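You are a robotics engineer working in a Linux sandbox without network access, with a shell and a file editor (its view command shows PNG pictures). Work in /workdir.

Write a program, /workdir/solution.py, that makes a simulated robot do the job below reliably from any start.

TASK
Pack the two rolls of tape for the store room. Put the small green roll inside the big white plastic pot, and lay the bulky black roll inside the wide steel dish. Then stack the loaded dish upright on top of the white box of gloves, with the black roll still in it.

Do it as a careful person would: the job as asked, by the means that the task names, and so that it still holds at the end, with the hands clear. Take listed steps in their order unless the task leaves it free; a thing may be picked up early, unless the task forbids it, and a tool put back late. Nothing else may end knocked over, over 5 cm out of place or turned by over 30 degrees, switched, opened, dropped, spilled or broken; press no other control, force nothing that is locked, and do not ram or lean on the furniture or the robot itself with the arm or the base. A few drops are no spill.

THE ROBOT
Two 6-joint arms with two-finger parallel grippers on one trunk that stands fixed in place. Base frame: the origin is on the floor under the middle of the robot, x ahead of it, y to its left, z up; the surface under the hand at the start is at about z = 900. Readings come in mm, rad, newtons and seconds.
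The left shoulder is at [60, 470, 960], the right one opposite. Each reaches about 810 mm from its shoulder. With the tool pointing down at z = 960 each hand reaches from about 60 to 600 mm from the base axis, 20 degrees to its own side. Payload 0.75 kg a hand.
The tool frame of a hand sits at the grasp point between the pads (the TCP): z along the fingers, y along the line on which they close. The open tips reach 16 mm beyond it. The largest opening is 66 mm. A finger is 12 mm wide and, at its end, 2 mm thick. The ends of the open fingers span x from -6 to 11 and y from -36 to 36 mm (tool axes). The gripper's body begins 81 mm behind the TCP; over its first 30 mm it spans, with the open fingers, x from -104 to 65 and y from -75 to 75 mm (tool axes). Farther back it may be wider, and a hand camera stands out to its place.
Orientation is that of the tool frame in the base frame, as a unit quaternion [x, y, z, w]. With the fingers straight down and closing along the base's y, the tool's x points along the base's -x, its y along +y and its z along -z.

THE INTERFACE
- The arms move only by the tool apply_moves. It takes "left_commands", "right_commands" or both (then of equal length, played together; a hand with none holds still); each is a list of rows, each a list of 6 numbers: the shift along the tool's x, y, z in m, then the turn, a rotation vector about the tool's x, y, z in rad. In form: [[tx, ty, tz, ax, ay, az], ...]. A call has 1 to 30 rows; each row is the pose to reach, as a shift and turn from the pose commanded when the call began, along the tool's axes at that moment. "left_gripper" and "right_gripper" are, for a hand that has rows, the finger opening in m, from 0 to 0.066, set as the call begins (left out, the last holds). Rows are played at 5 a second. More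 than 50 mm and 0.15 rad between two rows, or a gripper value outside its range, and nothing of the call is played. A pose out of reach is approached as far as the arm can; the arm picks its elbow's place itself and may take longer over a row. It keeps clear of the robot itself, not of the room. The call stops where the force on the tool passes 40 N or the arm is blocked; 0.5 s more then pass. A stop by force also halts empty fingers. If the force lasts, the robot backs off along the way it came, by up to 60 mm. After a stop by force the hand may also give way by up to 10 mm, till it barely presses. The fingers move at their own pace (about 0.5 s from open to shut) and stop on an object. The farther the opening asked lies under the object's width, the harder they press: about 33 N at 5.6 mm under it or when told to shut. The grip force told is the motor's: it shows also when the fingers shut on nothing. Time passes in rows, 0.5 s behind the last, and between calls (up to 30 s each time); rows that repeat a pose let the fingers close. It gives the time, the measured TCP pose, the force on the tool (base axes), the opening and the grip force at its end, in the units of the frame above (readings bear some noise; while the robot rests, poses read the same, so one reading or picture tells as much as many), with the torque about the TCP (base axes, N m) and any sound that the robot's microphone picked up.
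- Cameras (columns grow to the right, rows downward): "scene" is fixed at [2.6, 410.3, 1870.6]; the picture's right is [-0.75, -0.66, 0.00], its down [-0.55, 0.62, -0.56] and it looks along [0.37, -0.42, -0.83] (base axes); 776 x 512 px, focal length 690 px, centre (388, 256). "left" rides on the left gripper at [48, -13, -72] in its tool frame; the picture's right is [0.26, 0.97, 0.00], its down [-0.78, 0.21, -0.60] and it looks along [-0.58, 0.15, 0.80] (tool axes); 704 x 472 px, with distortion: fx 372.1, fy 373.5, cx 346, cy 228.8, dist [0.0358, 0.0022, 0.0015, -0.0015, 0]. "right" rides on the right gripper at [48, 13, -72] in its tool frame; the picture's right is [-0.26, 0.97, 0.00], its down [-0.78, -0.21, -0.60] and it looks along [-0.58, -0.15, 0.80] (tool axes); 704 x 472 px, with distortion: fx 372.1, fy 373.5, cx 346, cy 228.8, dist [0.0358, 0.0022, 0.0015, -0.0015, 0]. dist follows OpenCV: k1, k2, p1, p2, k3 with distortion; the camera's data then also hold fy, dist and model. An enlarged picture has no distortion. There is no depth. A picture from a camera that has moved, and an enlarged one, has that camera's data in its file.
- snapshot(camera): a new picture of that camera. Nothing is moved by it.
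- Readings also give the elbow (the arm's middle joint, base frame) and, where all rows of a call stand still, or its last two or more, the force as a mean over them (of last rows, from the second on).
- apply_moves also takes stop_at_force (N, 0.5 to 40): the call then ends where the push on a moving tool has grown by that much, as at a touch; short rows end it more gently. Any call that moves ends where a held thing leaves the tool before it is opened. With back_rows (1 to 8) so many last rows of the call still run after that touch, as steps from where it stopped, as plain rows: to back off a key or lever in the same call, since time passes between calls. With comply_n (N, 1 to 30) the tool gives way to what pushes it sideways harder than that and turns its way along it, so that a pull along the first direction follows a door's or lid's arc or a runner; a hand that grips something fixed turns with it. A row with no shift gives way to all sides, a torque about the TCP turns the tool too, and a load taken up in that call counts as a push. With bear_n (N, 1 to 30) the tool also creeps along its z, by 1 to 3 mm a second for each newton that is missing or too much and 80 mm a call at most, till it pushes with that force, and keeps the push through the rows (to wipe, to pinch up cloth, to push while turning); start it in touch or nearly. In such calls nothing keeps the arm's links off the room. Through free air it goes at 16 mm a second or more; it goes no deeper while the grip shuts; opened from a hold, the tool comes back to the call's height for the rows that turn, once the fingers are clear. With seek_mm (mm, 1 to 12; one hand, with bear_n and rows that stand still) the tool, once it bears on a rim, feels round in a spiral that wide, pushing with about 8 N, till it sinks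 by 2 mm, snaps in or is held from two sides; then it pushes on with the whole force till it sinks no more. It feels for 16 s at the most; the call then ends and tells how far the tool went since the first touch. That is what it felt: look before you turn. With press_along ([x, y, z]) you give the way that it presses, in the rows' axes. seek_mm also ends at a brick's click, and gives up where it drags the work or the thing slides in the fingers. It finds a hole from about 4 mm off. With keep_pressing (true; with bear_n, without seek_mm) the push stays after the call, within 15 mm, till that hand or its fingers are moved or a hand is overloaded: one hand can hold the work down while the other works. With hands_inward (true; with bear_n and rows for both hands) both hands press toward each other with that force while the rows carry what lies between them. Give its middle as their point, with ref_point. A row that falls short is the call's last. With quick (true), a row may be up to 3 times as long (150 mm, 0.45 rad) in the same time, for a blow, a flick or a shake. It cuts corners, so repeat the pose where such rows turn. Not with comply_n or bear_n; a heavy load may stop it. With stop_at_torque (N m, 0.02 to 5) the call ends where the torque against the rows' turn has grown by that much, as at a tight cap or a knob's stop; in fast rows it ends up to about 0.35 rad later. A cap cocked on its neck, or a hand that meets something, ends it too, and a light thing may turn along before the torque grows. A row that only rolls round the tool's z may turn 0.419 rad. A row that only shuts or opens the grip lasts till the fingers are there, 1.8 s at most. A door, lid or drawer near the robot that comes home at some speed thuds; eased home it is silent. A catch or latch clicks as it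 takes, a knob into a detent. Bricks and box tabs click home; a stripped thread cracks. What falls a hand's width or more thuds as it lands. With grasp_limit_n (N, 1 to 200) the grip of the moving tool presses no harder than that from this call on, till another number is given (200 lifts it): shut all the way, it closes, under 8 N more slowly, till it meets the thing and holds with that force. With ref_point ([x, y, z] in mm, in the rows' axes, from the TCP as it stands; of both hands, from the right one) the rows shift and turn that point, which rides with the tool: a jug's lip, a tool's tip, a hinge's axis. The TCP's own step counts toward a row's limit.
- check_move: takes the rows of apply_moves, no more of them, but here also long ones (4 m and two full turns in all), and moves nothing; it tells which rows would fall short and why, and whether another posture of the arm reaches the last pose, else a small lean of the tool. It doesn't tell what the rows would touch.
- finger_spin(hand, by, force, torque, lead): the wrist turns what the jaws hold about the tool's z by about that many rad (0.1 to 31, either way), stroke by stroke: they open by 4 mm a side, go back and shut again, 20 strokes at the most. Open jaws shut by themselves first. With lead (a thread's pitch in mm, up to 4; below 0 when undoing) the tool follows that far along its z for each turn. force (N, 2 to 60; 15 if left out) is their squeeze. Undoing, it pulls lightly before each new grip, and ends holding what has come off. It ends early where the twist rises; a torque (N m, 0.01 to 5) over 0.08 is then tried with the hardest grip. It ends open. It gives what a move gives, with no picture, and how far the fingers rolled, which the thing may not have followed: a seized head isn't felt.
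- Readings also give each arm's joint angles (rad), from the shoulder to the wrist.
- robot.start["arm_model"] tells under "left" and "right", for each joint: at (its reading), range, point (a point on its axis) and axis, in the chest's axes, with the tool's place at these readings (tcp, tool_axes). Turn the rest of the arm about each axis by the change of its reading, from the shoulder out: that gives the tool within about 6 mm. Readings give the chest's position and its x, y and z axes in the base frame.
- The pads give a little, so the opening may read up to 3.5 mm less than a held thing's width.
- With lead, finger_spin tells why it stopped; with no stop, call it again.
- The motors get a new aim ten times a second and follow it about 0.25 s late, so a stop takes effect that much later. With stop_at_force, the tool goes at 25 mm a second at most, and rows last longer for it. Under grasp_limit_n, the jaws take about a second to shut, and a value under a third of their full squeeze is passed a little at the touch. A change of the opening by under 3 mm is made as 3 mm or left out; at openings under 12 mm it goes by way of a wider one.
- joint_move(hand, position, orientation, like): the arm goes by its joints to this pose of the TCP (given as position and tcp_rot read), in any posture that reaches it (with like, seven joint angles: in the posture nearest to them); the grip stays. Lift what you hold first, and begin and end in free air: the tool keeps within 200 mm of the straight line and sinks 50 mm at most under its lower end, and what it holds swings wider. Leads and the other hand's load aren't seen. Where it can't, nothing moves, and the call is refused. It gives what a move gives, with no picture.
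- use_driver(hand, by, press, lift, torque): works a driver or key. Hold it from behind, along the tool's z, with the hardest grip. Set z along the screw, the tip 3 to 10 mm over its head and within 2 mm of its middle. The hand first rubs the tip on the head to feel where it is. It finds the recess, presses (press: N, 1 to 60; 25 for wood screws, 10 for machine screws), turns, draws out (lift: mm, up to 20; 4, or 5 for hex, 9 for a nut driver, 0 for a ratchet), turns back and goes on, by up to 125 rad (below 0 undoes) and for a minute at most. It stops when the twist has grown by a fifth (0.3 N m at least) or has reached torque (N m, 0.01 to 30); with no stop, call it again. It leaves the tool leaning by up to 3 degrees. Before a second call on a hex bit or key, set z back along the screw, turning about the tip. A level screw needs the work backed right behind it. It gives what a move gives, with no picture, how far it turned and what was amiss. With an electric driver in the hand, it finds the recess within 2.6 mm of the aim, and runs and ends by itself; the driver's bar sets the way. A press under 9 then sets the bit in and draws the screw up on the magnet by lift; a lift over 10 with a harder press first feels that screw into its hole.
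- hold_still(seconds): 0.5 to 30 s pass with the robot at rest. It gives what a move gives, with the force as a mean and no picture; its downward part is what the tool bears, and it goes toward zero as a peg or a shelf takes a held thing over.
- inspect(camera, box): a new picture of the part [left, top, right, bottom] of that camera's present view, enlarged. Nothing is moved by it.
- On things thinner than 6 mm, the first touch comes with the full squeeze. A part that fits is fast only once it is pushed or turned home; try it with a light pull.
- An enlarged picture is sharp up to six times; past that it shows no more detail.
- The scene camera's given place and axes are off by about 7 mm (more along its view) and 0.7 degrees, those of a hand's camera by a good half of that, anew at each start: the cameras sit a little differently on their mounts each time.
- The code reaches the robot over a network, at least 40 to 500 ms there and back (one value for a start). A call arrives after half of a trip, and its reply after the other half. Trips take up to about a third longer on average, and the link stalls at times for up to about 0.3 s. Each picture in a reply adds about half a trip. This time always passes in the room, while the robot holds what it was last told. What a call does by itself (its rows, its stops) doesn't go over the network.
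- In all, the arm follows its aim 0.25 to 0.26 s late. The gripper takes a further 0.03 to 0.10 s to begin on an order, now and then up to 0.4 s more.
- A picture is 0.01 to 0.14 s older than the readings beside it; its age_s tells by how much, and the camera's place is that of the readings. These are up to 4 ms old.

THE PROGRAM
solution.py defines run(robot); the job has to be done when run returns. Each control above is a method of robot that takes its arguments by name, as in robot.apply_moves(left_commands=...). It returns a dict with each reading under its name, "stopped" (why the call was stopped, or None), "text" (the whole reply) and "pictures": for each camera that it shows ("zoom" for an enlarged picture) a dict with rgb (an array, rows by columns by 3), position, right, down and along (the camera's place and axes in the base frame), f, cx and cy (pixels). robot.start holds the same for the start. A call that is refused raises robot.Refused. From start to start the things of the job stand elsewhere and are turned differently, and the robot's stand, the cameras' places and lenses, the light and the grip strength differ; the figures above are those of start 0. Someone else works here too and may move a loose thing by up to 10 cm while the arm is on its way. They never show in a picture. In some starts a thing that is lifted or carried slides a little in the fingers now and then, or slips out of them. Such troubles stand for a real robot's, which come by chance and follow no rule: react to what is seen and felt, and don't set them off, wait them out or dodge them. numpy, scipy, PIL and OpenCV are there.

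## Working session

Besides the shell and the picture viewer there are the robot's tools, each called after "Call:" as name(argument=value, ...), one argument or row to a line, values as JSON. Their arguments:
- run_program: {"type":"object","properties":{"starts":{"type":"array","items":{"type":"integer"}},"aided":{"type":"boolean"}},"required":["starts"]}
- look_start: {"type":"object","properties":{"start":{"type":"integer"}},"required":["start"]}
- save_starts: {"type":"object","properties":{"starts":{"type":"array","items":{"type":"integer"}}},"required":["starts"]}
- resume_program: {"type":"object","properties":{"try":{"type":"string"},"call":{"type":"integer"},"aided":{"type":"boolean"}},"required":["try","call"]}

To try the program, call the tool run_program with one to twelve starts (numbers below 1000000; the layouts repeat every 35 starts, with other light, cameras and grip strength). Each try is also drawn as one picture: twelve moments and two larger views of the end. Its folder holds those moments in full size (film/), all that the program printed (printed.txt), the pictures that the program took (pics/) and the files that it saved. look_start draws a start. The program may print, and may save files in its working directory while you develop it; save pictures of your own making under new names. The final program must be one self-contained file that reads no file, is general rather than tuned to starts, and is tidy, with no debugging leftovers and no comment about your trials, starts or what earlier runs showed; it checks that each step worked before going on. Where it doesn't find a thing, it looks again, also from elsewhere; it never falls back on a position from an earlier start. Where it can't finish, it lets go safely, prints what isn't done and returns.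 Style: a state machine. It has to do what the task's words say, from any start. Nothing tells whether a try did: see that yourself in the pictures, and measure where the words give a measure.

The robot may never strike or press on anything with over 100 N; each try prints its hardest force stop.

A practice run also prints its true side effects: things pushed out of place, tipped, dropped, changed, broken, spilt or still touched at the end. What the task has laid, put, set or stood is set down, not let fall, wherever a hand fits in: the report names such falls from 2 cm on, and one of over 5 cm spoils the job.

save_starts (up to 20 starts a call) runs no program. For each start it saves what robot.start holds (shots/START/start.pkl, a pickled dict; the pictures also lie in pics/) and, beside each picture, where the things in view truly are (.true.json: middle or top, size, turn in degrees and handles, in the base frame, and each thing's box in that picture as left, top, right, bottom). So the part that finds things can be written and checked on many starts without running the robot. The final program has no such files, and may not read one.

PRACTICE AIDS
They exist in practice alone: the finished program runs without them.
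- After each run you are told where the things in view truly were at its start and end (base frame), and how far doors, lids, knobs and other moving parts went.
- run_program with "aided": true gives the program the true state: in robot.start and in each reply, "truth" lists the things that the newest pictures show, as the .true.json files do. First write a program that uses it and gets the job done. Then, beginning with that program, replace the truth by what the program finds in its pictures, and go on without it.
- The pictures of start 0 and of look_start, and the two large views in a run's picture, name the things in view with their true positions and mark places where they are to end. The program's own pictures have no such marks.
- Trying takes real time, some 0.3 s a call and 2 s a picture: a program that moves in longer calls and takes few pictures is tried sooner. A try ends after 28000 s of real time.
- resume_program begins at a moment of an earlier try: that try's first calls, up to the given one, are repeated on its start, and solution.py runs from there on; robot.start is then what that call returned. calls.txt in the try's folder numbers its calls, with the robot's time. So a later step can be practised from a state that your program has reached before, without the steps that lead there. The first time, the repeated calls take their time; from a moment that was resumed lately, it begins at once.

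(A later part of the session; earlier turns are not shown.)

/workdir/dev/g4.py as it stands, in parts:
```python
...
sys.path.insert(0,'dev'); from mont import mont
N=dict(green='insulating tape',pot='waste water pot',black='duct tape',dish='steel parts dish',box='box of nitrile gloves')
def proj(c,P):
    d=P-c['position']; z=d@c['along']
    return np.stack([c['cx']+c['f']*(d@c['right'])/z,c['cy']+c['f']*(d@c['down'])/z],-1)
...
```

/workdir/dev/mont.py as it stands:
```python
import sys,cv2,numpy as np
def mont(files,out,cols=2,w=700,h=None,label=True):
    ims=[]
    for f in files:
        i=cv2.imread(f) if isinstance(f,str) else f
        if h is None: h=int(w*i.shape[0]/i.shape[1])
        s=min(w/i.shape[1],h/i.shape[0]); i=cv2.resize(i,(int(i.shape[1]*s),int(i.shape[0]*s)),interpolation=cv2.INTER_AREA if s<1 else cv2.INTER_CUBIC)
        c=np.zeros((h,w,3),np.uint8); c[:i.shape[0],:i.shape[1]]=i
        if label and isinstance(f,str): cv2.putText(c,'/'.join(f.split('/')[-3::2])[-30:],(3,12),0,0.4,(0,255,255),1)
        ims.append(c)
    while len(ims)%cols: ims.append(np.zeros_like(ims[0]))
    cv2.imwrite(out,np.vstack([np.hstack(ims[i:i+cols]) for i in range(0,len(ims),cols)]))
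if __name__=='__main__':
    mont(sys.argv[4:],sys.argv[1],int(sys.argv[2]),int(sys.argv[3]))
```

View /workdir/view/a.png

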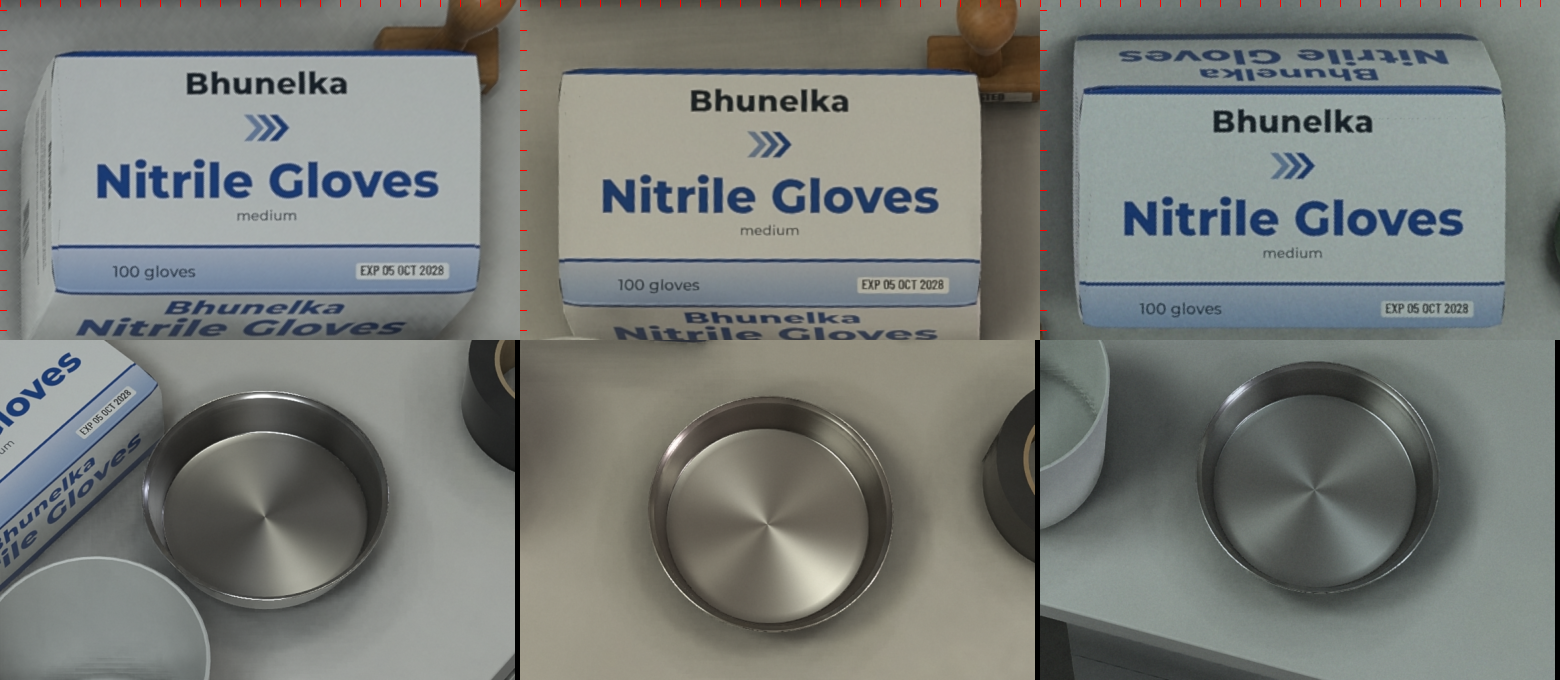

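```bash
cd /workdir; mkdir -p src; cat > src/a_head.py <<'E'
"""Pack two rolls of tape: green into the pot, black into the dish, the dish onto the glove box.

Units are mm and degrees in the base frame.  Things are found by fitting their known shapes to
edges in the pictures: coarsely with the scene camera, finely with the camera of the working hand.
"""
from dataclasses import dataclass, replace
from functools import cached_property

import cv2
import numpy as np
from scipy.optimize import least_squares
from scipy.spatial.transform import Rotation as Rot

UP = np.array([0.0, 0.0, 1.0])
BENCH_Z = 900.0


def unit(v):
    return v / np.linalg.norm(v, axis=-1, keepdims=True)


def heading(degrees):
    a = np.radians(degrees)
    return np.stack([np.cos(a), np.sin(a), np.zeros_like(a)], axis=-1)


def bearing(v):
    return float(np.degrees(np.arctan2(v[1], v[0])))


def apart(a, b):
    """Horizontal distance."""
    return np.linalg.norm(np.asarray(a)[..., :2] - np.asarray(b)[..., :2], axis=-1)


def angle_between(a, b):
    return float(np.degrees(np.arccos(np.clip(unit(a) @ unit(b), -1, 1))))


def turn_onto(a, b):
    """The shortest rotation that takes direction a to direction b."""
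    axis = np.cross(unit(a), unit(b))
    return Rot.from_rotvec(axis / (np.linalg.norm(axis) + 1e-12) * np.radians(angle_between(a, b)))

E
cat > src/b_vision.py <<'E'

# ---------------------------------------------------------------------------------- pictures

class View:
    """One picture with its camera model and the colour channels derived from it."""

    def __init__(self, picture, white=None):
        self.rgb = np.asarray(picture["rgb"], np.float32)
        self.origin = np.array(picture["position"], float)
        self.axes = np.array([picture["right"], picture["down"], picture["along"]], float)
        self.focal = np.array([picture["f"], picture.get("fy", picture["f"])])
        self.centre = np.array([picture["cx"], picture["cy"]])
        self.dist = np.array(picture.get("dist", np.zeros(5)), float)
        self.usable = np.ones(self.rgb.shape[:2], np.float32)
        self.white = self._bench_colour() if white is None else white
        self._tensors = {}

    def _bench_colour(self):
        pixels = self.rgb[::4, ::4].reshape(-1, 3)
        grey = pixels.mean(axis=1)
        low, high = np.percentile(grey, [62, 92])
        return np.median(pixels[(grey >= low) & (grey <= high)], axis=0) + 1.0

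    @cached_property
    def channels(self):
        """Brightness and colour, all as logarithms relative to the bench."""
        smooth = cv2.GaussianBlur(self.rgb, (0, 0), 0.7) / self.white.astype(np.float32)
        r, g, b = cv2.split(np.log(smooth + 0.12) - np.float32(np.log(1.12)))
        return {"light": (r + g + b) / 3, "green": g - (r + b) / 2, "warm": r - b}

    def project(self, points):
        return self.to_pixels((np.asarray(points) - self.origin) @ self.axes.T)

    def to_pixels(self, local):
        depth = np.maximum(local[..., 2], 1.0)
        x, y = local[..., 0] / depth, local[..., 1] / depth
        if self.dist.any():
            k1, k2, p1, p2, k3 = self.dist
            r = np.minimum(x * x + y * y, 4.0)
            gain = 1 + r * (k1 + r * (k2 + r * k3))
            x, y = (x * gain + 2 * p1 * x * y + p2 * (r + 2 * x * x),
                    y * gain + 2 * p2 * x * y + p1 * (r + 2 * y * y))
        return np.stack([x, y], axis=-1) * self.focal + self.centre

    def scale_at(self, point):
        """Pixels for each mm."""
        return self.focal[0] / max((point - self.origin) @ self.axes[2], 20.0)

    def sample(self, image, pixels, outside=None):
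        flat = np.clip(pixels, -1e4, 1e4).reshape(-1, 2).astype(np.float32)
        count = len(flat)
        flat = np.resize(flat, (-(-count // 512), 512, 2))
        border = cv2.BORDER_REPLICATE if outside is None else cv2.BORDER_CONSTANT
        values = cv2.remap(image, flat, None, cv2.INTER_LINEAR, borderMode=border, borderValue=outside or 0)
        return values.reshape(-1)[:count].reshape(pixels.shape[:-1])

    def sees(self, pixels):
        return self.sample(self.usable, pixels, outside=0) > 0.99

    def hide(self, local_points, margin):
        """Mark the convex hull of points in the camera's frame as unusable."""
        local_points = local_points[local_points[:, 2] > 4]
        if len(local_points) > 2:
            pixels = np.clip(self.to_pixels(local_points), -5000, 5000)
            hull = cv2.convexHull(pixels.round().astype(np.int32))
            cv2.fillConvexPoly(self.usable, hull, 0.0)
            cv2.polylines(self.usable, [hull], True, 0.0, 2 * margin + 1)

    def edge_directions(self, blur):
        """Two images that hold the doubled direction of the local edge, near 1 long on a clear edge."""
        blur = round(blur, 1)
        if blur not in self._tensors:
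            xx = yy = xy = 0
            for image in self.channels.values():
                image = cv2.GaussianBlur(image, (0, 0), 0.3 + 0.3 * blur)
                gx = cv2.Sobel(image, cv2.CV_32F, 1, 0, scale=0.125)
                gy = cv2.Sobel(image, cv2.CV_32F, 0, 1, scale=0.125)
                xx, yy, xy = xx + gx * gx, yy + gy * gy, xy + gx * gy
            xx, yy, xy = (cv2.GaussianBlur(m * self.usable, (0, 0), blur) for m in (xx, yy, xy))
            total = xx + yy + (0.012 / np.sqrt(blur)) ** 2
            self._tensors[blur] = ((xx - yy) / total, 2 * xy / total)
        return self._tensors[blur]

    def find_edges(self, pixels, normals, channel, sign, reach):
        """Offsets along the normals to the clearest edge nearby, and its contrast."""
        steps = np.arange(-reach - 1, reach + 1.01, 0.5)
        line = pixels[:, None] + steps[:, None] * normals[:, None]
        along = np.stack([-normals[:, 1], normals[:, 0]], axis=-1)[:, None]
        values = sum(self.sample(self.channels[channel], line + k * along) for k in (-1, 0, 1)) / 3
        rise = values[:, 4:] - values[:, :-4]
        rise = np.abs(rise) if sign == 0 else rise * sign
        free = self.sees(line)
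        rise = np.where(free[:, 4:] & free[:, :-4], rise, 0.0)
        steps = steps[2:-2]
        peak = np.zeros_like(rise, bool)
        peak[:, 1:-1] = (rise[:, 1:-1] >= rise[:, :-2]) & (rise[:, 1:-1] > rise[:, 2:])
        merit = np.where(peak, np.sqrt(np.maximum(rise, 0)), 0) * np.exp(-0.7 * (steps / reach) ** 2)
        best = np.clip(merit.argmax(axis=1), 1, len(steps) - 2)
        rows = np.arange(len(pixels))
        before, top, after = (rise[rows, best + k] for k in (-1, 0, 1))
        shift = np.clip(0.25 * (after - before) / np.maximum(2 * top - before - after, 1e-6), -0.25, 0.25)
        return steps[best] + shift, np.where(merit.max(axis=1) > 0, top, 0.0)


# ------------------------------------------------------------------------------------ shapes

@dataclass(frozen=True)
class Edge:
    """Points on one visible edge of a thing, and the way a channel changes along their normals."""
    points: np.ndarray
    tangents: np.ndarray
    normals: np.ndarray
    channel: str
    sign: int


@dataclass(frozen=True)
class Patch:
    """Points on a surface, where a channel has to lie between two bounds."""
    points: np.ndarray
    channel: str
    low: float
    high: float


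@dataclass(frozen=True)
class Place:
    """Where a thing is: the middle of its underside, its upward axis and its turn about that."""
    foot: np.ndarray
    up: np.ndarray
    turn: float = 0.0
    quality: float = 0.0
    seen: float = 1.0

    @property
    def rotation(self):
        return turn_onto(UP, self.up) * Rot.from_euler("z", self.turn, degrees=True)

    @property
    def tilt(self):
        return angle_between(self.up, UP)

    def at(self, height):
        return self.foot + height * self.up


SPOKES = heading(np.arange(0.0, 360.0, 5.0))


def circle(radius, height, channel, sign, keep=slice(None)):
    spokes = SPOKES[keep]
    return Edge(radius * spokes + height * UP, np.cross(UP, spokes), spokes, channel, sign)


def segment(a, b, normal, channel, sign, count):
    a, b = np.array(a, float), np.array(b, float)
    points = a + np.linspace(0.08, 0.92, count)[:, None] * (b - a)
    return Edge(points, np.tile(unit(b - a), (count, 1)), np.tile(normal, (count, 1)), channel, sign)


def ring(radius, height):
    return radius * SPOKES[::3] + height * UP


def flanks(eye, low, high, channel, sign, count):
    """The two straight outlines of a cone between the (radius, height) pairs low and high."""
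    slope = (high[0] - low[0]) / (high[1] - low[1])
    cosine = (low[0] + slope * (eye[2] - low[1])) / max(np.hypot(eye[0], eye[1]), 1e-6)
    if abs(cosine) > 0.9:
        return []
    spokes = heading(bearing(eye) + np.degrees(np.arccos(cosine)) * np.array([-1, 1]))
    return [segment(low[0] * s + low[1] * UP, high[0] * s + high[1] * UP, s, channel, sign, count) for s in spokes]


def through_opening(eye, radius, height, opening, top):
    """Which points of a circle inside a vessel can be seen through its opening."""
    points = radius * SPOKES + height * UP
    crossing = points + (eye - points) * (top - height) / max(eye[2] - height, 1.0)
    return np.hypot(crossing[:, 0], crossing[:, 1]) < opening


class Roll:
    turns = [0.0]

    def __init__(self, radius, core, bore, height, core_edge, outline, face):
        self.radius, self.core, self.bore, self.height = radius, core, bore, height
        self.core_edge, self.outline, self.face = core_edge, outline, face
        self.wall = radius - bore
        self.wall_radius = (radius + bore) / 2

    def edges(self, eye):
        facing = SPOKES @ eye - self.radius
        return [circle(self.core, self.height, *self.core_edge),
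                circle(self.bore, self.height, "light", 0),
                circle(self.radius, self.height, *self.outline, facing < 0),
                circle(self.radius, 0, *self.outline, facing > 0),
                *flanks(eye, (self.radius, 0), (self.radius, self.height), *self.outline, 5)]

    def patches(self, eye):
        inner_wall = SPOKES[SPOKES @ eye < 0.4 * np.hypot(eye[0], eye[1])][::2]
        core = (self.bore + 0.6) * inner_wall + self.height * UP
        return [Patch(ring((self.core + self.radius) / 2, self.height), *self.face),
                Patch(core, "warm", 0.10, 9)]


class Pot:
    radius, height, floor, foot_radius = 62.0, 130.0, 5.0, 54.0
    turns = [0.0]

    def edges(self, eye):
        slope = (self.radius - self.foot_radius) / self.height
        facing = SPOKES @ eye - self.foot_radius - slope * eye[2]
        return [circle(self.radius - 2, self.height, "light", 1),
                circle(self.radius, self.height, "light", 0),
                circle(self.foot_radius, 2, "light", -1, facing > 0),
                *flanks(eye, (self.foot_radius, 0), (self.radius - 1, self.height), "light", 0, 10)]

    def patches(self, eye):
        points = np.vstack([ring(54, self.height), ring(35, self.height)])
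        return [Patch(points, "light", -0.75, 9), Patch(points, "warm", -0.10, 0.10)]


class Dish:
    radius, height, floor, floor_radius, foot_radius = 74.6, 42.0, 14.0, 62.9, 62.0
    turns = [0.0]

    def edges(self, eye):
        inside = through_opening(eye, self.floor_radius, self.floor, self.radius - 6, self.height)
        return [circle(self.radius, self.height - 1, "light", 0),
                circle(self.floor_radius, self.floor, "light", 0, inside)]

    def patches(self, eye):
        points = ring(68, self.height)
        return [Patch(points, "light", -9, -0.08), Patch(points, "warm", -0.15, 0.22)]


class Box:
    length, width, height = 214.0, 121.0, 66.0
    radius = 123.0
    turns = np.arange(0.0, 360.0, 5.0)

    def _row(self, y, half=100.0):
        return np.stack([np.linspace(-half, half, 20), np.full(20, y), np.full(20, self.height)], axis=-1)

    def edges(self, eye):
        x, y, z = self.length / 2, self.width / 2, self.height
        across, along = np.array([0.0, 1, 0]), np.array([1.0, 0, 0])
        long_lines = [(y - 3.5, "light", -1), (-35.5, "light", 1), (-37.0, "light", -1), (-y, "warm", -1)]
        return ([segment((-x, at, z), (x, at, z), across, channel, sign, 24) for at, channel, sign in long_lines]
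                + [segment((s * x, -y, z), (s * x, y, z), s * along, "light", 0, 14) for s in (-1, 1)]
                + [segment((s * x, -y, z), (s * x, -37, z), s * along, "warm", 1, 5) for s in (-1, 1)])

    def patches(self, eye):
        ends = np.array([(s * 97, y, self.height) for s in (-1, 1) for y in range(-25, 50, 10)], float)
        return [Patch(self._row(-55.0), "warm", -9, -0.10),
                Patch(np.vstack([self._row(-27.0), self._row(22.0), ends]), "light", -0.22, 9),
                Patch(self._row(-5.0, 82.0), "light", -9, -0.12)]


GREEN = Roll(31.0, 20.5, 17.3, 19.0, ("green", 1), ("green", -1), ("green", 0.16, 9))
BLACK = Roll(57.5, 41.0, 38.0, 48.0, ("warm", -1), ("light", 1), ("light", -9, -0.55))
POT, DISH, BOX = Pot(), Dish(), Box()


# ----------------------------------------------------------------------------------- fitting

def in_picture(view, place, points, tangents, normals):
    """Pixels of edge points and their unit normals in the picture."""
    rotation = place.rotation
    world = rotation.apply(points) + place.foot
    pixels = view.project(world)
    along = unit(view.project(world + 0.5 * rotation.apply(tangents)) - pixels + 1e-9)
    across = np.stack([along[:, 1], -along[:, 0]], axis=-1)
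    outward = view.project(world + 0.5 * rotation.apply(normals)) - pixels
    return pixels, across * np.where((across * outward).sum(axis=1) < 0, -1, 1)[:, None]


def visible_edges(view, shape, place):
    eye = place.rotation.inv().apply(view.origin - place.foot)
    return [edge for edge in shape.edges(eye) if len(edge.points)]


def colour_match(view, shape, place, shifts):
    """For each shift of the thing, how well the colours of its surfaces agree, from 0 to 1."""
    eye = place.rotation.inv().apply(view.origin - place.foot)
    match = np.ones(len(shifts))
    for patch in shape.patches(eye):
        pixels = view.project(place.rotation.apply(patch.points) + place.foot + shifts[:, None])
        values = view.sample(view.channels[patch.channel], pixels)
        agree = np.clip(np.minimum(values - patch.low, patch.high - values) / 0.08 + 0.5, 0, 1)
        seen = view.sees(pixels)
        match *= np.minimum(((agree * seen).sum(axis=1) + 0.5) / (seen.sum(axis=1) + 1) / 0.8, 1)
    return match


def search(view, shape, near, span, step, turns=None):
    """Try a grid of level shifts round a place; gives (score, place) for the best of each turn."""
    line = np.arange(-span, span + step / 2, step)
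    shifts = np.stack([*np.meshgrid(line, line), np.zeros((len(line), len(line)))], axis=-1).reshape(-1, 3)
    cosines, sines = view.edge_directions(float(np.clip(0.55 * step * view.scale_at(near.foot), 1.0, 5.0)))
    results = []
    for turn in [near.turn] if turns is None else turns:
        place = replace(near, turn=turn)
        colour = colour_match(view, shape, place, shifts)
        likely = colour > max(0.4 * colour.max(), 0.15)
        if not likely.any():
            continue
        edges = visible_edges(view, shape, place)
        points, tangents, normals = (np.vstack([getattr(e, part)[::2] for e in edges])
                                     for part in ("points", "tangents", "normals"))
        _, n = in_picture(view, place, points, tangents, normals)
        pixels = view.project(place.rotation.apply(points) + place.foot + shifts[likely, None])
        agree = (view.sample(cosines, pixels) * (n[:, 0] ** 2 - n[:, 1] ** 2)
                 + view.sample(sines, pixels) * 2 * n[:, 0] * n[:, 1])
        seen = view.sees(pixels)
        score = (agree * seen).sum(axis=1) / (0.7 * seen.sum(axis=1) + 0.3 * len(points)) * colour[likely]
        results.append((score.max(), replace(place, foot=place.foot + shifts[likely][score.argmax()])))
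    return results


def refine(view, shape, start, height_play, tilt_play, reach=5.0):
    """Fit the thing's edges to the picture; height and tilt are held near the start by their play."""
    pivot = start.at(shape.height)
    base = start.rotation

    def place_of(x):
        rotation = Rot.from_rotvec([x[3], x[4], 0], degrees=True) * base
        up = rotation.apply(UP)
        return Place(pivot + x[:3] - shape.height * up, up, start.turn + x[5])

    plays = np.array([100, 100, height_play, tilt_play, tilt_play, 30 if shape is BOX else 1e-2])
    scale = view.scale_at(pivot)
    slack = max(0.35 * scale, 0.7)
    x = np.zeros(6)
    for share in (1.0, 0.7, 0.45, 0.3, 0.2):
        place = place_of(x)
        points, targets, normals, weights, seen = [], [], [], [], []
        for edge in visible_edges(view, shape, place):
            pixels, n = in_picture(view, place, edge.points, edge.tangents, edge.normals)
            offset, contrast = view.find_edges(pixels, n, edge.channel, edge.sign, max(share * reach * scale, 2.0))
            points.append(edge.points)
            targets.append(pixels + offset[:, None] * n)
            normals.append(n)
            seen.append(view.sees(pixels))
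            weights.append(np.clip(contrast / 0.03 - 0.3, 0, 1) * seen[-1])
        points, targets, normals, weights, seen = map(np.concatenate, (points, targets, normals, weights, seen))

        def misses(x):
            trial = place_of(x)
            return ((view.project(trial.rotation.apply(points) + trial.foot) - targets) * normals).sum(axis=1)

        for _ in range(4):
            miss = misses(x)
            slopes = np.stack([(misses(x + 0.01 * e) - miss) / 0.01 for e in np.eye(6)], axis=-1)
            trust = weights / (1 + (miss / (slack * (1 + 3 * share ** 2))) ** 2) / (3 * slack) ** 2
            x = x - np.linalg.solve(slopes.T @ (slopes * trust[:, None]) + np.diag(plays ** -2.0),
                                    slopes.T @ (trust * miss) + x / plays ** 2)
    place = place_of(x)
    fitting = (weights * (np.abs(misses(x)) < 1.5 * slack)).sum() / max(seen.sum(), 30)
    return replace(place, quality=fitting * colour_match(view, shape, place, np.zeros((1, 3)))[0], seen=seen.mean())


def locate(view, shape, near, span, height_play=6.0, tilt_play=3.0, turns=None):
    """The best fit of a thing within a span of where it is expected, or None."""
    step = float(np.clip(span / 14, 2.0, 4.0))
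    found = sorted(search(view, shape, near, span, step, turns), key=lambda result: -result[0])
    fits = [refine(view, shape, place, height_play, tilt_play) for _, place in found[:2]]
    return max(fits, key=lambda place: place.quality, default=None)


def survey(view, shape, height=BENCH_Z):
    """Candidates for a thing anywhere on the reachable part of the bench, the best first."""
    found = []
    for x in (280, 420, 560, 700):
        for y in range(-560, 561, 140):
            near = Place(np.array([x, y, height], float), UP)
            found += search(view, shape, near, 72, 6.0 if shape is BOX else 3.0, shape.turns)
    best = []
    for _, place in sorted(found, key=lambda result: -result[0]):
        if len(best) < 3 and all(apart(place.foot, other.foot) > 25 for other in best):
            best.append(place)
    return best


# ---------------------------------------------------------------------- the hand in its camera

def finger_point(side, gap, x, y, z):
    """A point of one finger in the tool frame; y counts outward from the inner face of its tip."""
    return np.array([x, side * (gap / 2 + y), z])


def finger_outline(gap):
    """Points and directions on the straight outlines of both fingers, and the side each belongs to."""
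    ridges = [((8.2, 2.8, 16), (13.6, 13.5, -10), 12), ((-0.5, 0, 16), (7.3, 0, 16), 6),
              ((-14.5, 3.5, -21), (-1.4, 0, 16), 12)]
    points, directions, sides = [], [], []
    for side in (-1, 1):
        for a, b, count in ridges:
            edge = segment(finger_point(side, gap, *a), finger_point(side, gap, *b), UP, "light", 1, count)
            points.append(edge.points)
            directions.append(edge.tangents)
            sides += [side] * count
    return np.vstack(points), np.vstack(directions), np.array(sides)


def finger_solids(gap):
    """Convex pieces that cover the fingers."""
    levels = [(16, -1.4, 8.2, 0, 2.8), (-30, -17.8, 17.8, 4.3, 23), (-38, -21, 23, 5, 27),
              (-47, -24, 28.5, 6, 28), (-56, -26, 26, 6.5, 28)]
    return [np.array([finger_point(side, gap, x, y, z) for z, x0, x1, y0, y1 in levels[k:k + 2]
                      for x in np.linspace(x0, x1, 4) for y in (y0, y1)])
            for side in (-1, 1) for k in range(len(levels) - 1)]


class HandCamera:
    """A hand's camera, whose place on its mount is measured from the fingers that it sees."""

    def __init__(self, side):
        self.nominal = np.array([48.3, -12.9 * side, -72.0])
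        self.axes = np.array([[0.256 * side, 0.9667, 0], [-0.7755, 0.2054 * side, -0.597],
                              [-0.5772, 0.1527 * side, 0.8023]])
        self.origin = self.nominal
        self.quality = 0.0

    def calibrate(self, view, gap):
        points, directions, sides = finger_outline(gap)
        origin = self.origin

        def pixels_of(origin, points=points):
            return view.to_pixels((points - origin) @ self.axes.T)

        for reach in (45, 25, 12, 5, 3):
            pixels = pixels_of(origin)
            along = unit(pixels_of(origin, points + directions) - pixels)
            normals = sides[:, None] * np.stack([along[:, 1], -along[:, 0]], axis=-1)
            offset, contrast = view.find_edges(pixels, normals, "light", 1, reach)
            targets, clear = pixels + offset[:, None] * normals, contrast > 0.2

            def misses(origin):
                return np.r_[((pixels_of(origin) - targets) * normals).sum(axis=1) * clear, (origin - self.nominal) / 6]

            origin = least_squares(misses, origin, loss="cauchy", f_scale=max(reach / 6, 1)).x
        good = clear & (np.abs(misses(origin)[:-3]) < 1.2)
        quality = min(good[sides == side].mean() for side in (-1, 1))
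        if quality > self.quality:
            self.origin, self.quality = origin, quality

    def view(self, picture, position, rotation, gap):
        view = View(picture)
        if self.quality < 0.9 and gap > 28:
            self.calibrate(view, gap)
        view.origin = position + rotation.apply(self.origin)
        view.axes = rotation.apply(self.axes)
        for solid in finger_solids(gap):
            view.hide((solid - self.origin) @ self.axes.T, 5 if self.quality > 0.6 else 30)
        return view

E
cat > dev/lib.py <<'E'
import pickle,json,sys,glob,time
sys.path.insert(0,'/workdir/dev')
exec(''.join(open(f).read() for f in sorted(glob.glob('/workdir/src/[ab]_*.py'))))
from mont import mont
np.set_printoptions(suppress=True,precision=1,linewidth=200)
NAMES=dict(green='insulating tape',pot='waste water pot',black='duct tape',dish='steel parts dish',box='box of nitrile gloves')
SH=dict(green=GREEN,pot=POT,black=BLACK,dish=DISH,box=BOX)
def truth(things):
    T={t['name']:t for t in things}
    return {k:Place(np.array([*T[v]['centre'][:2],T[v]['foot_top_z'][0]]),UP,T[v]['yaw'] if k=='box' else 0) for k,v in NAMES.items() if v in T}
def draw(view,items,im=None):
    if im is None:
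        im=np.ascontiguousarray((255*(view.rgb[...,::-1]/255)**0.8).astype(np.uint8)); im[view.usable<.5,0]+=40
    for sh,pl,col in items:
        if pl is None: continue
        for e in visible_edges(view,sh,pl):
            for u in view.project(pl.rotation.apply(e.points)+pl.foot):
                if abs(u).max()<3000: cv2.circle(im,(int(u[0]*16+8)-8,int(u[1]*16+8)-8),12,col,-1,cv2.LINE_AA,4)
        u=view.project(pl.at(sh.height))
        if abs(u).max()<3000: cv2.putText(im,'%.2f'%pl.quality,(int(u[0])-15,int(u[1])),0,0.5,(0,255,255),1)
    return im
E
cat > dev/t1.py <<'E'
from lib import *
ss=[int(a) for a in sys.argv[1:]] or range(35)
for s in ss:
    d=pickle.load(open(f'shots/{s}/start.pkl','rb'));T=truth(json.load(open(f'shots/{s}/pics/000_scene.true.json'))['things'])
    v=View(d['pictures']['scene']);out=[];items=[]
    for k,sh in SH.items():
        t=time.process_time();c=[refine(v,sh,p,3,0.5) for p in survey(v,sh)]
        ok=[apart(p.foot,T[k].foot)<32 for p in c]
        out.append(k+' '+' '.join(('*' if o else '')+'%.2f'%p.quality for p,o in zip(c,ok))+' (%.1fs)'%(time.process_time()-t))
        items+=[(sh,p,(0,0,255) if o else (255,0,255)) for p,o in zip(c,ok) if o or p.quality>.4]
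    print(s,' | '.join(out),flush=True); cv2.imwrite(f'view/s{s}.png',draw(v,items))
E
python3 dev/t1.py 0 1 2 5
```

```text
0 green *0.93 0.00 0.00 (0.4s) | pot *0.70 0.36 0.28 (0.9s) | black *0.76 0.32 0.16 (0.3s) | dish *0.94 0.40 0.45 (0.4s) | box *0.47 0.22 0.53 (8.3s)
1 green *0.78 0.08 (0.2s) | pot *0.65 0.44 0.27 (0.9s) | black *0.74 0.22 0.18 (0.3s) | dish *0.90 0.50 0.44 (0.5s) | box *0.64 0.32 0.24 (6.5s)
2 green *0.76 0.05 (0.2s) | pot *0.69 0.46 0.25 (0.9s) | black *0.74 0.23 0.12 (0.2s) | dish *0.97 0.41 0.38 (0.4s) | box *0.64 0.27 0.29 (6.6s)
5 green *0.74 0.16 0.00 (0.3s) | pot *0.75 0.35 0.29 (0.9s) | black *0.62 0.14 0.21 (0.3s) | dish *0.96 0.25 0.53 (0.4s) | box *0.43 0.21 0.31 (7.0s)
```

```bash
cd /workdir; cat > dev/t2.py <<'E'
from lib import *
for s in [int(a) for a in sys.argv[1:]]:
    L=pickle.load(open(f'runs/006_start{s}/log.pkl','rb'));T=truth(L[0][1]['truth']);cams=dict(left=HandCamera(1),right=HandCamera(-1));ims=[];zs=[]
    for tag,r in L[1:]:
        if 'left_position' in r: last=r
        if 'zoom' in r['pictures']:
            v=View(r['pictures']['zoom'],View(L[0][1]['pictures']['scene']).white); sh=SH[tag]
            p=locate(v,sh,T[tag],30,15,3); zs.append(draw(v,[(sh,p,(0,0,255))])); print('zoom',tag,p.foot-T[tag].foot,'%.1f %.2f'%(p.tilt,p.quality))
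        for h in cams:
            if h in r['pictures']:
                R=Rot.from_quat(last[h+'_tcp_rot']);P=np.array(last[h+'_position'])
                v=cams[h].view(r['pictures'][h],P,R,last[h+'_finger_gap']);items=[];txt=''
                for k,sh in SH.items():
                    if v.sees(v.project(ring(min(sh.radius,70),sh.height)+T[k].foot)).mean()<.55 or (T[k].foot-v.origin)@v.axes[2]<50: continue
                    p=locate(v,sh,T[k],45,15,6,[T[k].turn+a for a in (-5,0,5)] if k=='box' else None)
                    if p is None: continue
                    items.append((sh,p,(0,0,255)))
                    if p.quality>.55: txt+=' %s q%.2f d%s u%s'%(k,p.quality,p.at(sh.height)-T[k].at(sh.height),np.degrees(p.up[:2]))+(' y%.1f'%(p.turn-T[k].turn) if k=='box' else '')
                print(h[0],tag[:3],np.degrees(last[h+'_joint angles']).round().astype(int)[[0,1,3,4,5,6]],txt)
                ims.append(draw(v,items))
    print({h:(c.origin-c.nominal,c.quality) for h,c in cams.items()})
    mont(ims[::3]+zs[1::2]+zs[4:],f'view/h{s}.png',3,560,375)
E
python3 dev/t2.py 7
```

```text
zoom green [ -2.8   7.3 -10.9] 0.3 0.98
zoom pot [-4.6  6.  -9.5] 0.7 0.87
zoom black [ -2.4   6.3 -12.6] 0.3 0.83
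zoom dish [ -3.    6.3 -11.1] 1.0 0.91
zoom box [ -0.9   6.4 -13.3] 1.2 0.66
l gre [ 34 -16 101   0  95   8]  green q0.96 d[ 3.   9.5 -5.4] u[-0.7 -2.3]
l gre [45  8 75  0 98 88]  green q0.70 d[ 3.4 10.4 -0.4] u[-1.  -1.5]
l gre [  -7   -3   91   15   96 -102]  green q0.98 d[ -5.7   1.2 -10.6] u[ 0.9 -1. ]
l gre [ 36 -38 120  -4  78  10]  green q0.97 d[ 5.9  8.3 -7.9] u[-0.3 -2.1]
l pot [ 50   1  59   0 120   6]  green q0.96 d[ 4.7 15.6 -2.2] u[-1.3 -2.7] pot q0.76 d[ 1.9 10.2 -2.4] u[ 0.2 -2.6]
l pot [ 61  11  45   0 124  85]  green q0.96 d[ 7.4 17.7 -5.2] u[-0.5 -2.2] pot q0.72 d[ 2.2  8.6 -0.7] u[ 0.4 -1.8]
l pot [ 15  10  56  17 116 -92]  pot q0.82 d[-2.3  6.2 -8.1] u[-0.1 -2.2] dish q0.70 d[ -4.   22.6 -10.2] u[-0.9 -0.4] box q0.64 d[-4.4  8.7 -6. ] u[1. 2.] y-0.5
l pot [ 52 -24 100  -3  85   7]  green q0.97 d[ 7.  12.3 -2.5] u[-0.7 -2.5] pot q0.80 d[ 4.3  7.2 -5.4] u[-0.3 -2.8]
l dis [ 66  26  43  -1 110   5]  black q0.75 d[-6.7 30.2  2.5] u[-1.3 -1.6] dish q0.88 d[ 5.1  9.3 -4.2] u[-0.4 -2.8]
l dis [ 73  26  47   0 108  81]  pot q0.66 d[6.1 4.6 4.1] u[-0.1 -1.5] box q0.60 d[6.8 3.2 1.8] u[-1.8  0.2] y-4.2
l dis [ 41  26  49  16 104 -86]  dish q0.70 d[ 6.  21.5 -6.6] u[2.4 1.4]
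l dis [65  9 77 -1 75  4]  black q0.72 d[-9.8 31.1 -0.9] u[-1.4 -1.4] dish q0.96 d[ 4.6  7.2 -5.8] u[-0.4 -2.7]
l box [ 43  21  50   1 108   3]  pot q0.87 d[ 1.1  5.9 -1.7] u[ 0.3 -1.3] box q0.78 d[-3.6 14.9 -0.8] u[ 0.4 -1.8] y-0.5
l box [ 51  25  43   0 111  81]  pot q0.59 d[1.5 5.  0.5] u[ 0.5 -1.4]
l box [ 19  28  47  16 105 -86] 
l box [44  9 78 -2 75  4] 
r bla [ 37 -16  98   0  98   7]  black q0.65 d[9.6 8.9 5.2] u[-4.9  0.2]
r bla [ 48   9  71   0 100  87]  black q0.68 d[16.4 11.7  2.4] u[-4.5  1. ]
r bla [  -3   -3   90   15   96 -102] 
r bla [ 41 -36 119  -4  77  10]  black q0.65 d[ 8.8 10.7  9.6] u[-5.8  1.2]
r dis [58  2 79 -1 99  6]  black q0.68 d[19.  19.6  6.8] u[-4.6  0.1] dish q0.99 d[ 4.6 16.7  7.4] u[-3.4 -0.2]
r dis [ 67  26  45   0 109  84]  black q0.69 d[23.8 20.2 -0.6] u[-4.7  0.3] dish q0.94 d[ 8.6 20.4  5.3] u[-2.8 -1.1]
r dis [ 27  14  68  15  99 -94]  dish q0.72 d[ 10.7 -13.2  -6. ] u[-0.5 -0.6]
r dis [ 59 -17 106  -2  72   6]  dish q0.65 d[12.8 22.   4.1] u[-3.6 -0.1]
r box [ 52  23  46   0 110   3]  dish q0.89 d[8.2 9.6 1. ] u[-2.9  1. ]
r box [ 58  24  46   0 110  79]  black q0.70 d[21.6 15.8 -1. ] u[-4.1  1.5] dish q0.96 d[ 7.2 15.2  3.1] u[-3.   0.2]
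r box [ 31  28  47  15 104 -83]  dish q0.68 d[14.3 -4.8 -6.7] u[-0.5  1.4]
r box [52 29 45 -1 86  3] 
{'left': (array([ 1.4, -4.4,  3.8]), np.float64(0.9666666666666667)), 'right': (array([-1.7,  0.1,  3.9]), np.float64(0.9333333333333333))}
```

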